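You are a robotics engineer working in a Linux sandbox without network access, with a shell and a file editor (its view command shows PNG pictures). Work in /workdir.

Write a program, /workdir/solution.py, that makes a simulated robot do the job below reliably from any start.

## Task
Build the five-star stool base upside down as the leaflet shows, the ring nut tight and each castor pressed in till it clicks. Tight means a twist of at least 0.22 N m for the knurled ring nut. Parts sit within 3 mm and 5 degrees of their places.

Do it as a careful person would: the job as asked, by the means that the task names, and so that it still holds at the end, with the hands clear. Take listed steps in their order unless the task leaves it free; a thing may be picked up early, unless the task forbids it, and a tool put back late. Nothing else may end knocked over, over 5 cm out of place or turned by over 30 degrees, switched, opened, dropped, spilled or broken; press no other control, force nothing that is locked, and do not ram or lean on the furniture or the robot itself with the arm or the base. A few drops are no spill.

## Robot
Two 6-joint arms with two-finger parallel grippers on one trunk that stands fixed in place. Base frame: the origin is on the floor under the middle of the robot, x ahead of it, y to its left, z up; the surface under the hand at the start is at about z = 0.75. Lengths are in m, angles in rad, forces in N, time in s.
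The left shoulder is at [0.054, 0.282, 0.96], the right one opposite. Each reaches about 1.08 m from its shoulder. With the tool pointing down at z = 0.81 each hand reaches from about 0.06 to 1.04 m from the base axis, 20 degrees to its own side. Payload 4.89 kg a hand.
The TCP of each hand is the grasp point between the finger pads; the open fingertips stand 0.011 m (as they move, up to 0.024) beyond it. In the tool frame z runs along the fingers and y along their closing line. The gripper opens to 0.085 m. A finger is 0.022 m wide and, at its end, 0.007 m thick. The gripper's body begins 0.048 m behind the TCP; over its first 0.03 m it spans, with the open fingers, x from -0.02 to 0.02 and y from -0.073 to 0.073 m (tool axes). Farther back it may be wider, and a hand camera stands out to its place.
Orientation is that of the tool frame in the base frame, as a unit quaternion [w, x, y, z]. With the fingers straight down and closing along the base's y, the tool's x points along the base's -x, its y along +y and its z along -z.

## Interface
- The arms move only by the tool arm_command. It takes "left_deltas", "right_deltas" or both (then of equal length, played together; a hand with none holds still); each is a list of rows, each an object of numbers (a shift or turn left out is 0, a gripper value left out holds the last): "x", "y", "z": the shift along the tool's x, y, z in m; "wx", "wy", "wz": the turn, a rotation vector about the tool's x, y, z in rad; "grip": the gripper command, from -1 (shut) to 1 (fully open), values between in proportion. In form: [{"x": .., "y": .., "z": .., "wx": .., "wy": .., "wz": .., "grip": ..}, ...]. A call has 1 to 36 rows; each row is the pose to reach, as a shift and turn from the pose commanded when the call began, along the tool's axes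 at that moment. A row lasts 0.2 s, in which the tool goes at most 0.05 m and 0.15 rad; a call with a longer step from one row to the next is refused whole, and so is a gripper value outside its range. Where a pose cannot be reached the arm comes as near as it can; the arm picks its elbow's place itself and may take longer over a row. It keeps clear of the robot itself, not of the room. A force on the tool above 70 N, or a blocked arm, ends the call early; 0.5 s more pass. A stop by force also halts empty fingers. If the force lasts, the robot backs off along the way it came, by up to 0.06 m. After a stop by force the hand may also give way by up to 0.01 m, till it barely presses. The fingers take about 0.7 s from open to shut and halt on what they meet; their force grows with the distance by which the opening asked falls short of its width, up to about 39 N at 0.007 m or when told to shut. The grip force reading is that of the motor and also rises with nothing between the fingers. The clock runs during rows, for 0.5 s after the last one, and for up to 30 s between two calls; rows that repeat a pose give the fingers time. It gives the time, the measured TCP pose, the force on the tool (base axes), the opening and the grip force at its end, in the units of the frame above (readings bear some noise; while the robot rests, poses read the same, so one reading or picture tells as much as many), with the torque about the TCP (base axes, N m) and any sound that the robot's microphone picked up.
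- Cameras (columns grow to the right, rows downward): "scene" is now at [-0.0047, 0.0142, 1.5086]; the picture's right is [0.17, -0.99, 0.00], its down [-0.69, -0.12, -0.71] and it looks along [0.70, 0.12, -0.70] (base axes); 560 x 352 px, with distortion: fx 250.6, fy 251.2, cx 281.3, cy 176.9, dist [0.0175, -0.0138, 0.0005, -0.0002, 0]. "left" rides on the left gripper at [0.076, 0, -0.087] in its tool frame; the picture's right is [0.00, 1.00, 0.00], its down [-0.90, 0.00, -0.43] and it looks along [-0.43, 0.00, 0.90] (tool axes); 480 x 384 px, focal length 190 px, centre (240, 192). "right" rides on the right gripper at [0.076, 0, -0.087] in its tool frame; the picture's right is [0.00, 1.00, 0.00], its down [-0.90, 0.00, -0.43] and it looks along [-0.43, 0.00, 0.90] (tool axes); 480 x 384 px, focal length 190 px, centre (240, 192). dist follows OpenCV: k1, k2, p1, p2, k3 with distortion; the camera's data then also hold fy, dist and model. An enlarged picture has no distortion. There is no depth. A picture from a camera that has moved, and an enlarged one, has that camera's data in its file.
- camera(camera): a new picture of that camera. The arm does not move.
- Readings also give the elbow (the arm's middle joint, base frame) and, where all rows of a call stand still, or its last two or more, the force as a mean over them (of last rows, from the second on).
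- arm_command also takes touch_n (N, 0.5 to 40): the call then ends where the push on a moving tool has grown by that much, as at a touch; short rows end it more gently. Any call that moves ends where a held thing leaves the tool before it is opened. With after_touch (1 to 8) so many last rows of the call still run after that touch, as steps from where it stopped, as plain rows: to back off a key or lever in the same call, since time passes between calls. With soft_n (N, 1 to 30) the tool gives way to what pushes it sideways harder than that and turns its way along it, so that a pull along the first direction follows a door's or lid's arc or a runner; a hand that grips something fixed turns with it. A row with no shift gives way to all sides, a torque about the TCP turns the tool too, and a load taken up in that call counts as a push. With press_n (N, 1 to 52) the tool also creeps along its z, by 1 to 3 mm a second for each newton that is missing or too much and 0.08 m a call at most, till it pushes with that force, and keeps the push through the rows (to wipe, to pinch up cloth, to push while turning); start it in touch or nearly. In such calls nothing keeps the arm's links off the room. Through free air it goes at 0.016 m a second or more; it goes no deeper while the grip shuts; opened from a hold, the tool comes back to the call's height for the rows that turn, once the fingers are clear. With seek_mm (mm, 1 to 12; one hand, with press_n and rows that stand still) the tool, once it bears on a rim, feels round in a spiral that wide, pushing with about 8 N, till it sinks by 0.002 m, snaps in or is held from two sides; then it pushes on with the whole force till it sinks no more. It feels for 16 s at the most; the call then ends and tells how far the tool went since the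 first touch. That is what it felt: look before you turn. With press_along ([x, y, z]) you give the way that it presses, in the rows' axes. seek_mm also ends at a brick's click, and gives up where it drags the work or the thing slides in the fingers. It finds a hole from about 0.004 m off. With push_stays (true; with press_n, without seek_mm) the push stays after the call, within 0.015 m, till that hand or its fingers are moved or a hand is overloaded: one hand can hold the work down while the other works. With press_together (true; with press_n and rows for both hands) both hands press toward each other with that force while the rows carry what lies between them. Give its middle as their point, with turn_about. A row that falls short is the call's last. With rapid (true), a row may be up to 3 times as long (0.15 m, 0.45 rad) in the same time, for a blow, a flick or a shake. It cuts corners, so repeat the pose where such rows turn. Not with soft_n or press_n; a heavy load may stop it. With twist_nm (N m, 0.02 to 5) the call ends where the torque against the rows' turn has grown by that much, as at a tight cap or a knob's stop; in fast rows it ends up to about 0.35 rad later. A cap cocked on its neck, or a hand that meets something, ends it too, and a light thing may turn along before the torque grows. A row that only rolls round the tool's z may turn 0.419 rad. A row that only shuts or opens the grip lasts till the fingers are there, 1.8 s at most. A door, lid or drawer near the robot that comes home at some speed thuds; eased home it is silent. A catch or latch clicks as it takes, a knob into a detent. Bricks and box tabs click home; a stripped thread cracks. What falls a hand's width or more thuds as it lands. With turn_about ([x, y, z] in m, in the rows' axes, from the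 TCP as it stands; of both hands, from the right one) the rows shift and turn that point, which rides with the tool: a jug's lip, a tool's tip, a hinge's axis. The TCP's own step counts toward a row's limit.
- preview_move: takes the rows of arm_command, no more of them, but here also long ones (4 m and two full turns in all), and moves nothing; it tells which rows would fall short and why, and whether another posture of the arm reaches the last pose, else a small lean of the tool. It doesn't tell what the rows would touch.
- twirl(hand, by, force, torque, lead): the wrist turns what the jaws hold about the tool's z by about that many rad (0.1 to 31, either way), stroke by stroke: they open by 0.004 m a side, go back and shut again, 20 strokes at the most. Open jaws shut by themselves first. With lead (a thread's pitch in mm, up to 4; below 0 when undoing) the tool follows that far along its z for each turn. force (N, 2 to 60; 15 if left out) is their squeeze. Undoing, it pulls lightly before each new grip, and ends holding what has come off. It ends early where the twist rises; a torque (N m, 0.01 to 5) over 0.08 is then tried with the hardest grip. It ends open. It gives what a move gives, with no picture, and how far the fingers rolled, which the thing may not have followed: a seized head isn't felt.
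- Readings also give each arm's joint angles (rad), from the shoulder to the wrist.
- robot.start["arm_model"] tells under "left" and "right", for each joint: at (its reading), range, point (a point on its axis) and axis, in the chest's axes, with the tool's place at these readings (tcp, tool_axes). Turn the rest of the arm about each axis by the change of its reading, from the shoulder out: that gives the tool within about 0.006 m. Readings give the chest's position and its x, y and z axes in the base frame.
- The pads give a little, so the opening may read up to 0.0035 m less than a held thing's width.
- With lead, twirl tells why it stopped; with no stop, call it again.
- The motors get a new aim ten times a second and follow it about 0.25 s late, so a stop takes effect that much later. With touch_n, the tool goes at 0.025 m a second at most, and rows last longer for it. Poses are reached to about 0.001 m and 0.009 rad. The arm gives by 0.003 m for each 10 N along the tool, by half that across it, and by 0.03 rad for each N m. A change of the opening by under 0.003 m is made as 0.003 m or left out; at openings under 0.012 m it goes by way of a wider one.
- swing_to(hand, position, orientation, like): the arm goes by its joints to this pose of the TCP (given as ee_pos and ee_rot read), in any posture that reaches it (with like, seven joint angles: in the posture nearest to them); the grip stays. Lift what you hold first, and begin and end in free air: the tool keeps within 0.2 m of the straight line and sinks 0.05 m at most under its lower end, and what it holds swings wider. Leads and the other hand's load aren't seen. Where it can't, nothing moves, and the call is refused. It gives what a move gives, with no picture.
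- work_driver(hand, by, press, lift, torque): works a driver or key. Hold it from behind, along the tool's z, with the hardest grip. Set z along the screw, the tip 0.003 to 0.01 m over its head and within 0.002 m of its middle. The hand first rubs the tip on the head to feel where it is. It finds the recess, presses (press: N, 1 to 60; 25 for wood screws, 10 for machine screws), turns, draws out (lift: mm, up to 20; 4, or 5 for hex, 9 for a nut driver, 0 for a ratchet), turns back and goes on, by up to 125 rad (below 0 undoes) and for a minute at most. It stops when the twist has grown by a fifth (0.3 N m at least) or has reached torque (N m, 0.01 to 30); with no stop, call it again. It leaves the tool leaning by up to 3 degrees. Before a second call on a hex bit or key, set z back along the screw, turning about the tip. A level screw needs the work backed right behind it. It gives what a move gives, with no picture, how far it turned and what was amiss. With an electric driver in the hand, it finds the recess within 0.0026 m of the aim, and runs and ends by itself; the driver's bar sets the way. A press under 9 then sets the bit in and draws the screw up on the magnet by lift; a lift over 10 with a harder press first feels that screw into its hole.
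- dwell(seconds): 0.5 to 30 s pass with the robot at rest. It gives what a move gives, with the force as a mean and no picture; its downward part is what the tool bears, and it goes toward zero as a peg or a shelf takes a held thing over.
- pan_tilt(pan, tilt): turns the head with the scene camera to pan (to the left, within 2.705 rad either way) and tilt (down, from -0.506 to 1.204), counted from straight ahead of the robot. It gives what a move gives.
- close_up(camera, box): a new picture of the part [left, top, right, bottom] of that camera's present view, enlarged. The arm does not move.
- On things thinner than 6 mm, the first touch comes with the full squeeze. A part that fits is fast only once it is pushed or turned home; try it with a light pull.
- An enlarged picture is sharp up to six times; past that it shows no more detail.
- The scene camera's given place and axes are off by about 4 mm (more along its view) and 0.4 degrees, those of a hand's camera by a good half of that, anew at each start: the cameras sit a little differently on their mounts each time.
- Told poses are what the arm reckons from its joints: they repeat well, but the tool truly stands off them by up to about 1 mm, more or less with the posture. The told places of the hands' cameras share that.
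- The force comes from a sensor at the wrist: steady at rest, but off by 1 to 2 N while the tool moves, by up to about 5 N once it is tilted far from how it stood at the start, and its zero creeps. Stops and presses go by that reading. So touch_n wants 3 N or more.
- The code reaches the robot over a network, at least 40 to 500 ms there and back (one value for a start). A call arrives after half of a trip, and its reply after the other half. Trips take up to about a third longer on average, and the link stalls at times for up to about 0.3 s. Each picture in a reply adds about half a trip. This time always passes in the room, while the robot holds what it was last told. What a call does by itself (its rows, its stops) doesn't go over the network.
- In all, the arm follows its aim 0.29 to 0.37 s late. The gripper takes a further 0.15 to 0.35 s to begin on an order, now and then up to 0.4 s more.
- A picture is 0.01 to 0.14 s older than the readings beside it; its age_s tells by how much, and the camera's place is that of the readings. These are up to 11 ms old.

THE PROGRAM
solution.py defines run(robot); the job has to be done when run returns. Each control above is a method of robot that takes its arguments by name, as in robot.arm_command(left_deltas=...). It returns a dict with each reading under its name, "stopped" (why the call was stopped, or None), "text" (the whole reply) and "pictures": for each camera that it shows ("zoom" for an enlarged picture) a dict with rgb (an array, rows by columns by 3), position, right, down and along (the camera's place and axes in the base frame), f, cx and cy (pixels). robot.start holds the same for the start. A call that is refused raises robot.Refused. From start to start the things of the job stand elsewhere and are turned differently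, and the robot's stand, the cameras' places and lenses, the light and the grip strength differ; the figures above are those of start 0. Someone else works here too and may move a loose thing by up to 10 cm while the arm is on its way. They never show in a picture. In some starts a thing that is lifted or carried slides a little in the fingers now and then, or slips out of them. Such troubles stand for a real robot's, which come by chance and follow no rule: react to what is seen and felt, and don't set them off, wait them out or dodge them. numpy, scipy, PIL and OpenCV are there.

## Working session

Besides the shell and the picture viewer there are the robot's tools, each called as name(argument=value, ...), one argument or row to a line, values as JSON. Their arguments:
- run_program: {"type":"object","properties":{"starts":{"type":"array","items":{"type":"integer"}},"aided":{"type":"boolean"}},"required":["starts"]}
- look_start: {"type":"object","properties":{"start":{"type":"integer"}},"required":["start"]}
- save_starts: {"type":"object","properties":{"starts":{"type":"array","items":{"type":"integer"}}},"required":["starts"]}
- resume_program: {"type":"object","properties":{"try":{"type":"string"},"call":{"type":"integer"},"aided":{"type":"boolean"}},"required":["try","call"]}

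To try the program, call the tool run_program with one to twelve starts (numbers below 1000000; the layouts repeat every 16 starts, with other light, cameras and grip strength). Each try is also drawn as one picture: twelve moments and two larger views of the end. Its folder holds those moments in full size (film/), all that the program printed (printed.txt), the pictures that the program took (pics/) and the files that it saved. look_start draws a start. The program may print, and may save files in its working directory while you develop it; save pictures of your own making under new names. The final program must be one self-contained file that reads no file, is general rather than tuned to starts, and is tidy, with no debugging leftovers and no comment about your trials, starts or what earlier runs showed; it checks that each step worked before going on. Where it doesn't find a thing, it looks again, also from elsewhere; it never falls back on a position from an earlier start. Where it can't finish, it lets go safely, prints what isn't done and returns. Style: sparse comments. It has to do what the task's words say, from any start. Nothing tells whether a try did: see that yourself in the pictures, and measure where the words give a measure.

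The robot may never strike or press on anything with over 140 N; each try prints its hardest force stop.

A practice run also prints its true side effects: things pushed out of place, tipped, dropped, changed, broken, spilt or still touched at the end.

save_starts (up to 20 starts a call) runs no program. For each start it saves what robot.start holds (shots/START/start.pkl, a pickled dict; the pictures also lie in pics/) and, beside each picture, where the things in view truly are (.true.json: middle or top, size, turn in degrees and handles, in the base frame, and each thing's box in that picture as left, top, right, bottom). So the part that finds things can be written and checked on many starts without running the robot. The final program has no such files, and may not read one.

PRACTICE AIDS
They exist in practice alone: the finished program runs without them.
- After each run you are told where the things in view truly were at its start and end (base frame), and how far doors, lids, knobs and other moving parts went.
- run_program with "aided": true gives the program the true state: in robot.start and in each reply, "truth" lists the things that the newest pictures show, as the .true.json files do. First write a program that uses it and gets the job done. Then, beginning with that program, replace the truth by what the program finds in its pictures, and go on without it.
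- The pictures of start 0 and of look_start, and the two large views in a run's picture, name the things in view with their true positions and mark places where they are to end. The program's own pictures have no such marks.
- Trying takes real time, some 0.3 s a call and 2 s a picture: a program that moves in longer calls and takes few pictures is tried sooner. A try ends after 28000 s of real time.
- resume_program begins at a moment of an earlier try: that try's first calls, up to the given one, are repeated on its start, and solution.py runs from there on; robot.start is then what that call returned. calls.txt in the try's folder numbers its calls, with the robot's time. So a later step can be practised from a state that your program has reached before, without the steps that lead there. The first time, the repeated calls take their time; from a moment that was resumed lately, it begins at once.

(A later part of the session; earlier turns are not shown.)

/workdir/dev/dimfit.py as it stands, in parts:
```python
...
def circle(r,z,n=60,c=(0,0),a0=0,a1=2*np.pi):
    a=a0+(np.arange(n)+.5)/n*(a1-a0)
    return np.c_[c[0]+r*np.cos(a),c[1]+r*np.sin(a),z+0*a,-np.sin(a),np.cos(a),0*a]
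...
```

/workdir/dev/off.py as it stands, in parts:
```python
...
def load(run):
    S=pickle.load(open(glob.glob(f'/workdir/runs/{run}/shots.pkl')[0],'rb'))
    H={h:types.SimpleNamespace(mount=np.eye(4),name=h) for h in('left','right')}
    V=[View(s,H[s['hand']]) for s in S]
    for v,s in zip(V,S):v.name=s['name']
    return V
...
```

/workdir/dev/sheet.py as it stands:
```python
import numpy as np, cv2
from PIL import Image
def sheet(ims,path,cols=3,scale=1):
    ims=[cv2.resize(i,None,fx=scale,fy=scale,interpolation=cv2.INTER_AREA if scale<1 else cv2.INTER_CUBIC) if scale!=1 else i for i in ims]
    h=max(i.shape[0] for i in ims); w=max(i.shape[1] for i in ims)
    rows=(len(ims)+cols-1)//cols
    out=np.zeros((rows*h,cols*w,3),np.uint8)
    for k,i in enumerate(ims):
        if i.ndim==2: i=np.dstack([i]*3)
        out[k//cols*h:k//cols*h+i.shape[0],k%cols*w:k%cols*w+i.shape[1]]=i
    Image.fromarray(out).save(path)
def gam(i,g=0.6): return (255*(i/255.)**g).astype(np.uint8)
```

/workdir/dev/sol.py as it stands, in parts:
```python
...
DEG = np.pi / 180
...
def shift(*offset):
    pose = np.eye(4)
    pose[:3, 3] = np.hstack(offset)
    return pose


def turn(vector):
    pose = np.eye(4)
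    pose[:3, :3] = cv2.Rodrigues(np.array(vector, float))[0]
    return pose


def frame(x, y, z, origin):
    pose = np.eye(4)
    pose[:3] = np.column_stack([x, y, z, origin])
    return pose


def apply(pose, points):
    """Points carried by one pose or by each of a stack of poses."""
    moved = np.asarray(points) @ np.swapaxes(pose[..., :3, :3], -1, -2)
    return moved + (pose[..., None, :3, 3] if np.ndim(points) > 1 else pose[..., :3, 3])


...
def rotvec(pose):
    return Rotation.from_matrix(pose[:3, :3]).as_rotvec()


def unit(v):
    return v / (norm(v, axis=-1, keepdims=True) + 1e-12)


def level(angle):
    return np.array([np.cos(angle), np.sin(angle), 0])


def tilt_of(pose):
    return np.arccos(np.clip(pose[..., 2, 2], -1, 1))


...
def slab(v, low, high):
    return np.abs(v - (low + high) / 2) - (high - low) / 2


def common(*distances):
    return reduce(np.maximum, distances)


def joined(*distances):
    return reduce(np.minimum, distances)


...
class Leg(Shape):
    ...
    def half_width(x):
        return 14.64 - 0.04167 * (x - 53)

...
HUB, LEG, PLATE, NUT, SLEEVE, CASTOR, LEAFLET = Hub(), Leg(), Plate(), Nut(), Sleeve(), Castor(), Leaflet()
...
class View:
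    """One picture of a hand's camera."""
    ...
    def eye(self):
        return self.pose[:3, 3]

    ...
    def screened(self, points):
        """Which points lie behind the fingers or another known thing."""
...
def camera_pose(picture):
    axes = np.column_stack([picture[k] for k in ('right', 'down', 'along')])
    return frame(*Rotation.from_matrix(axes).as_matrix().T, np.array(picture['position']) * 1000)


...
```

View /workdir/pics/a.png

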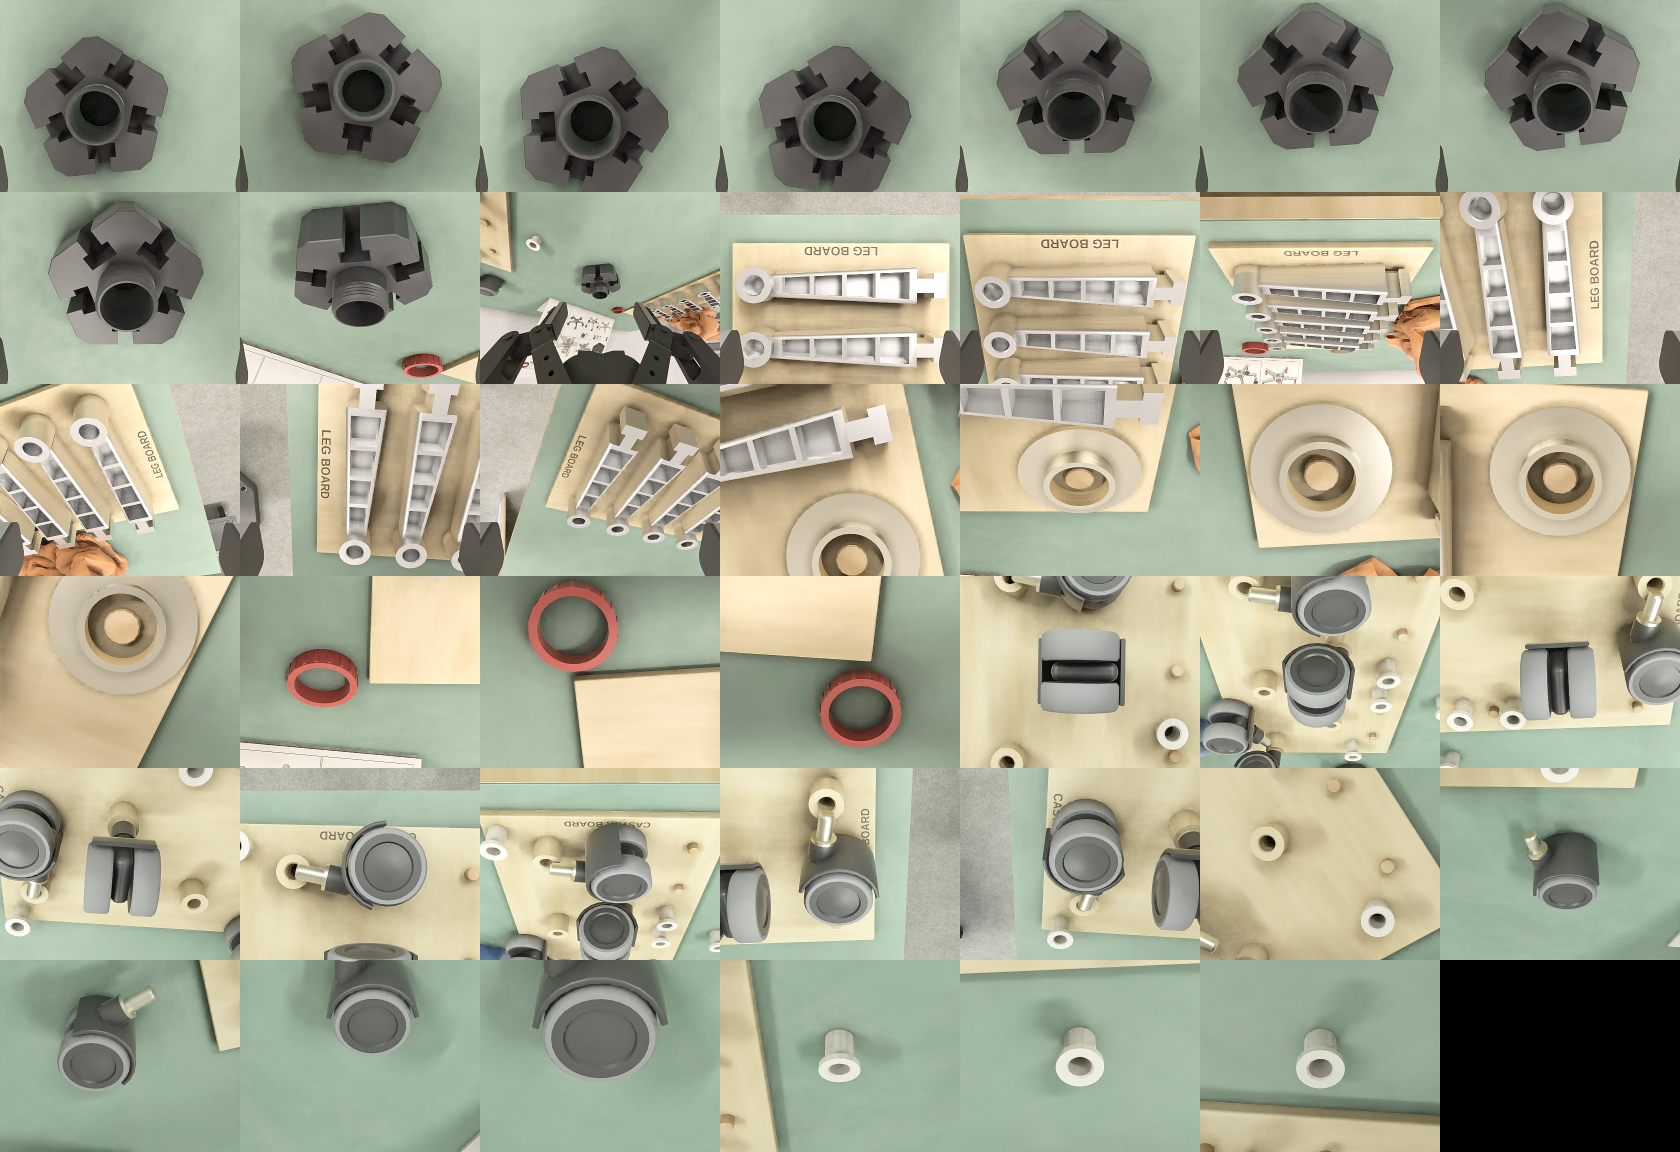

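```bash
cd /workdir; cat > src/50_arm.py <<'E'
# ---------------------------------------------------------------- arms

DOWN = np.diag([-1.0, 1, -1, 1])
OPEN = 85.2
Posture = namedtuple('Posture', 'slack roll links')


class Setback(Exception):
    """A step did not work, and may be tried again."""


def fingertip(gap):
    """How far the fingertips stand beyond the TCP."""
    return np.sqrt(57.15 ** 2 - (gap / 2 - 5.9) ** 2) - 32.85


class Gripper(Shape):
    middle, radius = np.array([0, 0, -25.0]), 90.0
    BODY = [(0, 0, -120, 44), (0, 0, -175, 48), (-42, 0, -103, 24), (82, 0, -101, 23), (52, 0, -110, 18)]

    def __init__(self, gap):
        self.side, self.tip = gap / 2, fingertip(gap)
        finger = [(x, out, back, 0) for x in (-11, -4, 4, 11) for out, back in
                  [(0, 0), (7, 0), (14, 7), (5, 12), (14, 18), (5, 26), (14, 32)]]
        finger += [(x, out, back, 7) for x in (-10, 10) for out, back in [(12, 48), (26, 57), (28, 80)]]
        balls = [(x, s * (self.side + out), self.tip - back, r) for x, out, back, r in finger for s in (-1, 1)]
        self.balls = np.array(balls + [(0, y, -70, 24) for y in (-25, 25)] + self.BODY)

    def solid(self, x, y, z):
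        out, back = np.abs(y) - self.side, self.tip - z
        return joined(common(np.abs(x) - 11.5, slab(out, 0, 15), slab(back, 0, 50)),
                      common(np.abs(x) - 19, out - 36, 36 - back, 36 - back - out),
                      common(np.abs(x) - 30, np.abs(y) - 45, z + 48))


class Hand:
    def __init__(self, robot, name, side):
        self.robot, self.name, self.side = robot, name, side
        self.base = np.array([60, 420 * side, 960])
        self.mount, self.cast = np.eye(4), None
        self.calibrated = False
        self.load = self.hold = None
        self.read(robot.start)
        self.lens = robot.start['pictures'][name]
        self.camera = inv(self.pose) @ camera_pose(self.lens)

    def read(self, reply):
        w, x, y, z = reply[self.name + '_ee_rot']
        self.pose = frame(*Rotation.from_quat([x, y, z, w]).as_matrix().T,
                          1000 * np.array(reply[self.name + '_ee_pos']))
        self.gap = 1000 * reply[self.name + '_finger_gap']
        self.force = np.array(reply[self.name + '_contact_force'])
        self.reply = reply
        if self.load:
            self.load.pose = self.pose @ self.hold

    def wrist(self, origins, axes):
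        """The wrist's middle, the axis of the arm's pitch joints, and that of its fifth joint."""
        wrist = origins - 242 * axes - self.base
        bearing = (np.arctan2(wrist[:, 1], wrist[:, 0])
                   + self.side * np.arcsin(np.minimum(134 / norm(wrist[:, :2], axis=1), 1)))
        pitch = np.column_stack([-np.sin(bearing), np.cos(bearing), 0 * bearing])
        return wrist, pitch, unit(np.cross(axes, pitch))

    def posture(self, poses):
        """For a stack of poses: the reach to spare, the last joint's angle, and points of the links."""
        x, z = poses[:, :3, 0], poses[:, :3, 2]
        wrist, pitch, fifth = self.wrist(poses[:, :3, 3], z)
        bend = wrist - 100 * fifth
        end = bend + 134 * self.side * pitch
        span = norm(end, axis=1, keepdims=True)
        elbow = end / 2 + np.cross(end / span, pitch) * np.sqrt(np.maximum(408.5 ** 2 - span ** 2 / 4, 0))
        links = [wrist, bend, (bend + end) / 2, end, (3 * end + elbow) / 4, (end + elbow) / 2]
        roll = np.arctan2((np.cross(z, fifth) * x).sum(axis=1), -(fifth * x).sum(axis=1))
        return Posture(817 - span[:, 0], roll, np.stack(links, axis=1) + self.base)

    def route(self, goal):
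        """Close-set poses from here to the goal, within the last joint's range."""
        ends = np.array([self.pose, goal])
        rolls = self.posture(ends).roll
        way, swing = norm(goal[:3, 3] - self.pose[:3, 3]), norm(goal[:3, 2] - self.pose[:3, 2])
        rows = int(max(way / 44, np.hypot(1.25 * swing, np.ptp(rolls)) / 0.125)) + 1
        origins, z, roll = (np.linspace(a, b, 3 * rows + 1) for a, b in (ends[:, :3, 3], ends[:, :3, 2], rolls[:, None]))
        z = unit(z)
        fifth = self.wrist(origins, z)[2]
        x = np.cross(z, fifth) * np.sin(roll) - fifth * np.cos(roll)
        return np.array([frame(*columns) for columns in zip(x, np.cross(z, x), z, origins)])

    def move(self, *poses, gap=None, pace=48.0, **options):
        """Goes through the poses, by at most pace mm a row. Tells whether it got there unstopped."""
        path = [self.pose]
        for pose in poses:
            start = path[-1]
            way, spin = pose[:3, 3] - start[:3, 3], rotvec(inv(start) @ pose)
            count = int(max(norm(way) / pace, norm(spin) / 0.145)) + 1
            path += [shift(way * k / count) @ start @ turn(spin * k / count) for k in range(1, count + 1)]
        for first in range(0, len(path) - 1, 36):
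            steps = inv(path[first]) @ path[first + 1:first + 37]
            rows = [dict(zip(('x', 'y', 'z', 'wx', 'wy', 'wz'), np.r_[step[:3, 3] / 1000, rotvec(step)].tolist()))
                    for step in steps]
            if gap is not None:
                rows[0]['grip'] = float(np.clip(2 * gap / OPEN - 1, -1, 1))
            self.read(self.robot.arm_command(**{self.name + '_deltas': rows}, **options))
            if self.reply['stopped']:
                return False
        return True

    def grip(self, gap):
        self.move(self.pose, gap=gap)

    def align(self, pose):
        for _ in range(3):
            self.move(pose)
            if np.abs(pose[:2, 3] - self.pose[:2, 3]).max() < 0.6:
                break

    def look(self, points=None):
        """A picture of the camera's whole field, or enlarged to these points."""
        if points is None:
            picture = self.robot.camera(camera=self.name)['pictures'][self.name]
        else:
            size = np.array(np.shape(self.lens['rgb'])[1::-1])
            local = apply(inv(self.pose @ self.camera @ self.mount), points)
            pixels = np.clip(local[:, :2] / np.maximum(local[:, 2:], 1) * self.lens['f'] + size / 2, 0, size)
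            half = size / 2 * max((np.ptp(pixels, axis=0) / size).max(), 0.2)
            centre = np.clip((pixels.min(axis=0) + pixels.max(axis=0)) / 2, half, size - half)
            box = np.clip([centre - half, centre + half], 0, size).ravel().tolist()
            picture = self.robot.close_up(camera=self.name, box=box)['pictures']['zoom']
        view = View(picture, self)
        view.screens = [(Gripper(self.gap), self.pose)]
        return view


E
cat > dev/t3.py <<'E'
from off import *
import pickle
S=pickle.load(open('/workdir/runs/003_start0/shots.pkl','rb'))
V=load('003_start0');ims=[]
for k in (9,12):
    v,s=V[k],S[k];w,x,y,z=s['rot'];P=frame(*Rotation.from_quat([x,y,z,w]).as_matrix().T,1000*np.array(s['pos']))
    v.screens=[(Gripper(85.2),P)]
    px=np.stack(np.meshgrid(np.arange(0,480,5.),np.arange(0,384,5.)),-1).reshape(-1,2)
    rays=unit(np.column_stack([(px-v.centre)/v.f,np.ones(len(px))])@v.pose[:3,:3].T)
    h=v.screened(v.eye+300*rays);im=gam(v.rgb.astype(np.uint8)).copy()
    for p in px[h]:cv2.circle(im,tuple(p.astype(int)),0,(255,0,0),-1)
    ims.append(im)
sheet(ims,'../pics/a.png',2,1.5)
E
cd dev; python3 t3.py
```

```text
(no output)
```

View /workdir/pics/a.png

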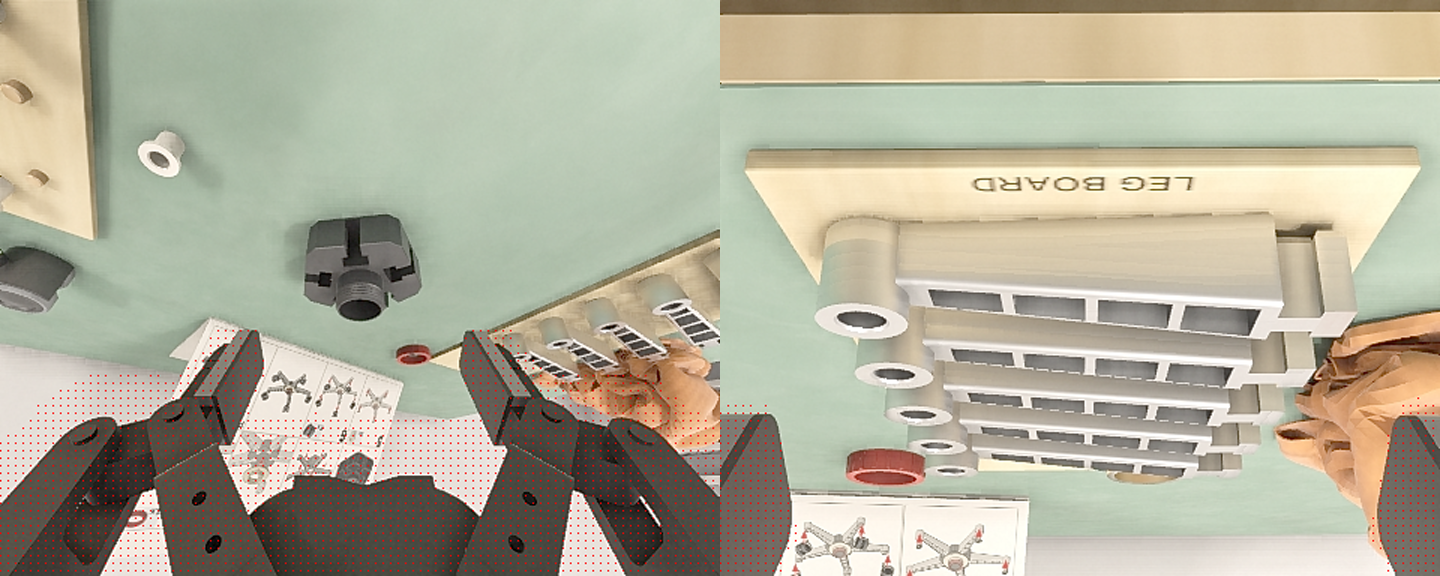

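```bash
cd /workdir; cat > src/60_plan.py <<'E'
# ---------------------------------------------------------------- grips and their choice

Grip = namedtuple('Grip', 'pose width cost final')
Seat = namedtuple('Seat', 'parent place')
Plan = namedtuple('Plan', 'cost hand thing grip opening seat goal')


def pinch(contact, attitude, width, depth, cost=0.0, final=True, aside=0.0):
    """A grip, in the part's frame, whose fingertips reach that deep past the point of contact."""
    return Grip(shift(contact) @ attitude @ shift(aside, 0, depth - fingertip(width)), width, cost, final)


def tilted(degrees):
    return DOWN @ turn(Y * degrees * DEG)


def rim_grips(width, height, floor, upright=False):
    return [pinch(Z * height, spin @ tilted(tilt), width,
                  (height - floor - 11 * abs(np.sin(tilt * DEG))) / np.cos(tilt * DEG),
                  abs(tilt) / 20, tilt == 0 or not upright)
            for spin in spins(15) for tilt in (0, -10, 10, -20, 20, -30, 30, -40, 40)]


def tread_grips():
    """Grips across the wheels' rims, for a castor that lies on its side."""
    for face, bearing, tilt, depth, flip in product((-1, 1), range(-180, 180, 20), (0, 15, 30, 42, 52),
                                                    (12, 2), spins(180)):
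        skew = min(abs(bearing), 180 - abs(bearing))
        if skew <= 60:
            attitude = turn(Y * bearing * DEG) @ turn(X * face * 90 * DEG) @ turn(Z * face * 90 * DEG)
            closing = attitude[:3, 1] * -np.sign(attitude[2, 1].round(3))
            hood, other = 29.3 * np.cos(max(8 - skew, 0) * DEG), max(29.3 * np.cos((8 + skew) * DEG), 25)
            yield pinch(CASTOR.middle + closing * (hood - other) / 2, attitude @ tilted(tilt) @ flip,
                        hood + other, depth, skew / 60 + (12 - depth) / 20, final=False)


GRIPS = {
    HUB: rim_grips(44.8, 54, 41),
    LEG: [pinch((x, 0, 19), tilted(tilt), 2 * LEG.half_width(x), 11, abs(x - 105) / 30 + abs(tilt) / 20)
          for x in (105, 88, 125) for tilt in (0, -15, 15, -30, 30)],
    PLATE: rim_grips(55.4, 12, 5.5),
    NUT: rim_grips(56.5, 10, 2.5, upright=True),
    SLEEVE: [pinch(Z * 21.75, spin @ tilted(tilt), 23, 5, abs(aside) / 20, aside=aside)
             for spin in spins(15) for tilt in range(-50, 51, 10) for aside in ((0, -5, 5) if abs(tilt) > 25 else (0,))],
    CASTOR: [pinch((0, 0, 58.2), spin @ tilted(tilt), 49.2, 15, final=tilt == 0)
             for spin in spins(180) for tilt in range(-120, 121, 15)] + list(tread_grips()),
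}


def squared_up(thing):
    """The thing's pose; a round one's is turned about its axis till its y axis is level."""
    if not thing.shape.round or tilt_of(thing.pose) < 3 * DEG:
        return thing.pose
    z = thing.pose[:3, 2]
    y = unit(np.cross(Z, z))
    return frame(np.cross(y, z), y, z, thing.pose[:3, 3])


class Planner:
    def __init__(self, bench):
        self.bench = bench

    def clearance(self, hand, poses, gap, skip=()):
        balls = Gripper(gap).balls
        room = np.minimum(self.bench.room(apply(poses, balls[:, :3]), skip, balls[:, 3]).min(axis=1),
                          self.bench.room(hand.posture(poses).links, skip, 68.0).min(axis=1))
        return room

    def strain(self, hand, poses, rise=50):
        """How awkward these poses are for the arm; infinite where it can't work in them."""
        low, high = hand.posture(poses), hand.posture(shift(Z * rise) @ poses)
        slack, tilt = np.minimum(low.slack, high.slack), np.pi - tilt_of(poses)
        cost = (tilt / 0.7) ** 2 + np.maximum(1 - slack / 40, 0) + np.maximum(np.abs(low.roll) - 2.4, 0) * 2
        return np.where((slack > 8) & (np.abs(low.roll) < 2.95) & (tilt < 56 * DEG), cost, np.inf)

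    def effort(self, hand, poses, width, skip):
        """The cost of opening and shutting round that width at each pose, and the opening to use."""
        cost, opening = self.strain(hand, poses), np.zeros(len(poses))
        able = np.isfinite(cost)
        if able.any():
            shut, narrow, wide = (self.clearance(hand, poses[able], width + play, skip) for play in (0, 8, 18))
            roomy = wide > np.minimum(shut, 4)
            room = np.minimum(shut, narrow)
            cost[able] += np.where(room > 1, 3 / np.maximum(room, 1), np.inf) + 0.5 * ~roomy
            opening[able] = width + np.where(roomy, 18, 8)
        return cost, opening

    def picks(self, hand, thing, final):
        """Plans without a goal yet, cheapest first."""
        grips = [grip for grip in GRIPS[thing.shape] if grip.final or not final]
        thing.pose = squared_up(thing)
        poses = thing.pose @ np.array([grip.pose for grip in grips])
        slant = np.abs(poses[:, 2, 1])
        keep = np.flatnonzero(slant < (0.2 if thing.shape.round else 0.45))
        plans = []
        for width in {grips[k].width for k in keep}:
            alike = [k for k in keep if grips[k].width == width]
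            cost, opening = self.effort(hand, poses[alike], width, [thing])
            cost += 2 * slant[alike] + np.maximum(-poses[alike, 2, 0], 0) + 3 * thing.failures
            cost += 0.1 * np.abs(hand.posture(poses[alike]).roll - hand.posture(hand.pose[None]).roll)
            plans += [Plan(c + grips[k].cost, hand, thing, grips[k], o, None, None)
                      for k, c, o in zip(alike, cost, opening) if np.isfinite(c)]
        return sorted(plans, key=lambda plan: plan.cost)

    def best(self, picks, goals):
        """The cheapest way to one of the goals, each a cost, a seat and a pose; None if there is none."""
        best, poses = Plan(np.inf, *[None] * 6), np.array([pose for _, _, pose in goals])
        for pick in sorted(picks, key=lambda plan: plan.cost):
            hand, tools = pick.hand, poses @ pick.grip.pose
            if pick.cost >= best.cost:
                break
            start = hand.posture((pick.thing.pose @ pick.grip.pose)[None])
            base = pick.cost + np.array([goal[0] for goal in goals]) + 0.1 * np.abs(hand.posture(tools).roll - start.roll)
            least = base + self.strain(hand, tools)
            hopeful = [k for k in np.argsort(least)[:24] if least[k] < best.cost - 0.3]
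            if hopeful:
                cost = base[hopeful] + self.effort(hand, tools[hopeful], pick.grip.width, [pick.thing])[0]
                if cost.min() < best.cost:
                    _, seat, goal = goals[hopeful[cost.argmin()]]
                    best = pick._replace(cost=cost.min(), seat=seat, goal=goal)
        return best if best.hand else None


E
cat > dev/t4.py <<'E'
from off import *
for g in tread_grips():
    if abs(g.width-58.03)<.1 and g.cost==0: print(g.pose[:3,3],g.pose[:3,2],g.pose[:3,1],round(g.width,1))
print({s.name:len(g) for s,g in GRIPS.items()})
for g in list(tread_grips())[20:140:20]: print(g.pose[:3,3],g.pose[:3,2],g.pose[:3,1],round(g.width,1))
E
cd dev; python3 t4.py
```

```text
[16.    7.42 58.2 ] [ 0. -1.  0.] [-1.  0.  0.] 58.0
[16.    7.42 58.2 ] [ 0. -1.  0.] [ 1. -0. -0.] 58.0
[16.    7.16 56.28] [ 0.   -0.97  0.26] [-1.  0.  0.] 58.0
[16.    7.16 56.28] [ 0.   -0.97  0.26] [ 1. -0. -0.] 58.0
[16.    6.42 54.49] [ 0.   -0.87  0.5 ] [-1.  0.  0.] 58.0
[16.    6.42 54.49] [ 0.   -0.87  0.5 ] [ 1. -0. -0.] 58.0
[16.    5.51 53.24] [ 0.   -0.74  0.67] [-1.  0.  0.] 58.0
[16.    5.51 53.24] [ 0.   -0.74  0.67] [ 1. -0. -0.] 58.0
[16.    4.57 52.36] [ 0.   -0.62  0.79] [-1.  0.  0.] 58.0
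[16.    4.57 52.36] [ 0.   -0.62  0.79] [ 1. -0. -0.] 58.0
[16.    7.42 58.2 ] [ 0. -1. -0.] [ 1.  0. -0.] 58.0
[16.    7.42 58.2 ] [ 0. -1. -0.] [-1. -0.  0.] 58.0
[16.    7.16 60.12] [-0.   -0.97 -0.26] [ 1.  0. -0.] 58.0
[16.    7.16 60.12] [-0.   -0.97 -0.26] [-1. -0.  0.] 58.0
[16.    6.42 61.91] [-0.   -0.87 -0.5 ] [ 1.  0. -0.] 58.0
[16.    6.42 61.91] [-0.   -0.87 -0.5 ] [-1. -0.  0.] 58.0
[16.    5.51 63.16] [-0.   -0.74 -0.67] [ 1.  0. -0.] 58.0
[16.    5.51 63.16] [-0.   -0.74 -0.67] [-1. -0.  0.] 58.0
[16.    4.57 64.04] [-0.   -0.62 -0.79] [ 1.  0. -0.] 58.0
[16.    4.57 64.04] [-0.   -0.62 -0.79] [-1. -0.  0.] 58.0
[16.   -7.42 58.2 ] [0. 1. 0.] [ 1.  0. -0.] 58.0
[16.   -7.42 58.2 ] [0. 1. 0.] [-1.  0.  0.] 58.0
[16.   -7.16 56.28] [0.   0.97 0.26] [ 1.  0. -0.] 58.0
[16.   -7.16 56.28] [0.   0.97 0.26] [-1.  0.  0.] 58.0
[16.   -6.42 54.49] [0.   0.87 0.5 ] [ 1.  0. -0.] 58.0
[16.   -6.42 54.49] [0.   0.87 0.5 ] [-1.  0.  0.] 58.0
[16.   -5.51 53.24] [0.   0.74 0.67] [ 1.  0. -0.] 58.0
[16.   -5.51 53.24] [0.   0.74 0.67] [-1.  0.  0.] 58.0
[16.   -4.57 52.36] [0.   0.62 0.79] [ 1.  0. -0.] 58.0
[16.   -4.57 52.36] [0.   0.62 0.79] [-1.  0.  0.] 58.0
[16.   -7.42 58.2 ] [ 0.  1. -0.] [-1.  0.  0.] 58.0
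[16.   -7.42 58.2 ] [ 0.  1. -0.] [1. 0. 0.] 58.0
[16.   -7.16 60.12] [-0.    0.97 -0.26] [-1.  0.  0.] 58.0
[16.   -7.16 60.12] [-0.    0.97 -0.26] [1. 0. 0.] 58.0
[16.   -6.42 61.91] [-0.    0.87 -0.5 ] [-1.  0.  0.] 58.0
[16.   -6.42 61.91] [-0.    0.87 -0.5 ] [1. 0. 0.] 58.0
[16.   -5.51 63.16] [-0.    0.74 -0.67] [-1.  0.  0.] 58.0
[16.   -5.51 63.16] [-0.    0.74 -0.67] [1. 0. 0.] 58.0
[16.   -4.57 64.04] [-0.    0.62 -0.79] [-1.  0.  0.] 58.0
[16.   -4.57 64.04] [-0.    0.62 -0.79] [1. 0. 0.] 58.0
{'hub': 216, 'leg': 15, 'retaining plate': 216, 'ring nut': 216, 'sleeve': 552, 'castor': 594}
[17.61  8.03 57.61] [ 0. -1.  0.] [-0.94  0.    0.34] 55.2
[17.65  8.2  56.82] [ 0. -1.  0.] [-0.77  0.    0.64] 54.3
[17.07  8.2  56.34] [ 0. -1.  0.] [-0.5   0.    0.87] 54.3
[14.92  8.2  56.34] [ 0. -1. -0.] [0.5  0.   0.87] 54.3
[14.35  8.2  56.82] [ 0. -1. -0.] [0.77 0.   0.64] 54.3
[14.39  8.03 57.61] [ 0. -1. -0.] [0.94 0.   0.34] 55.2
```

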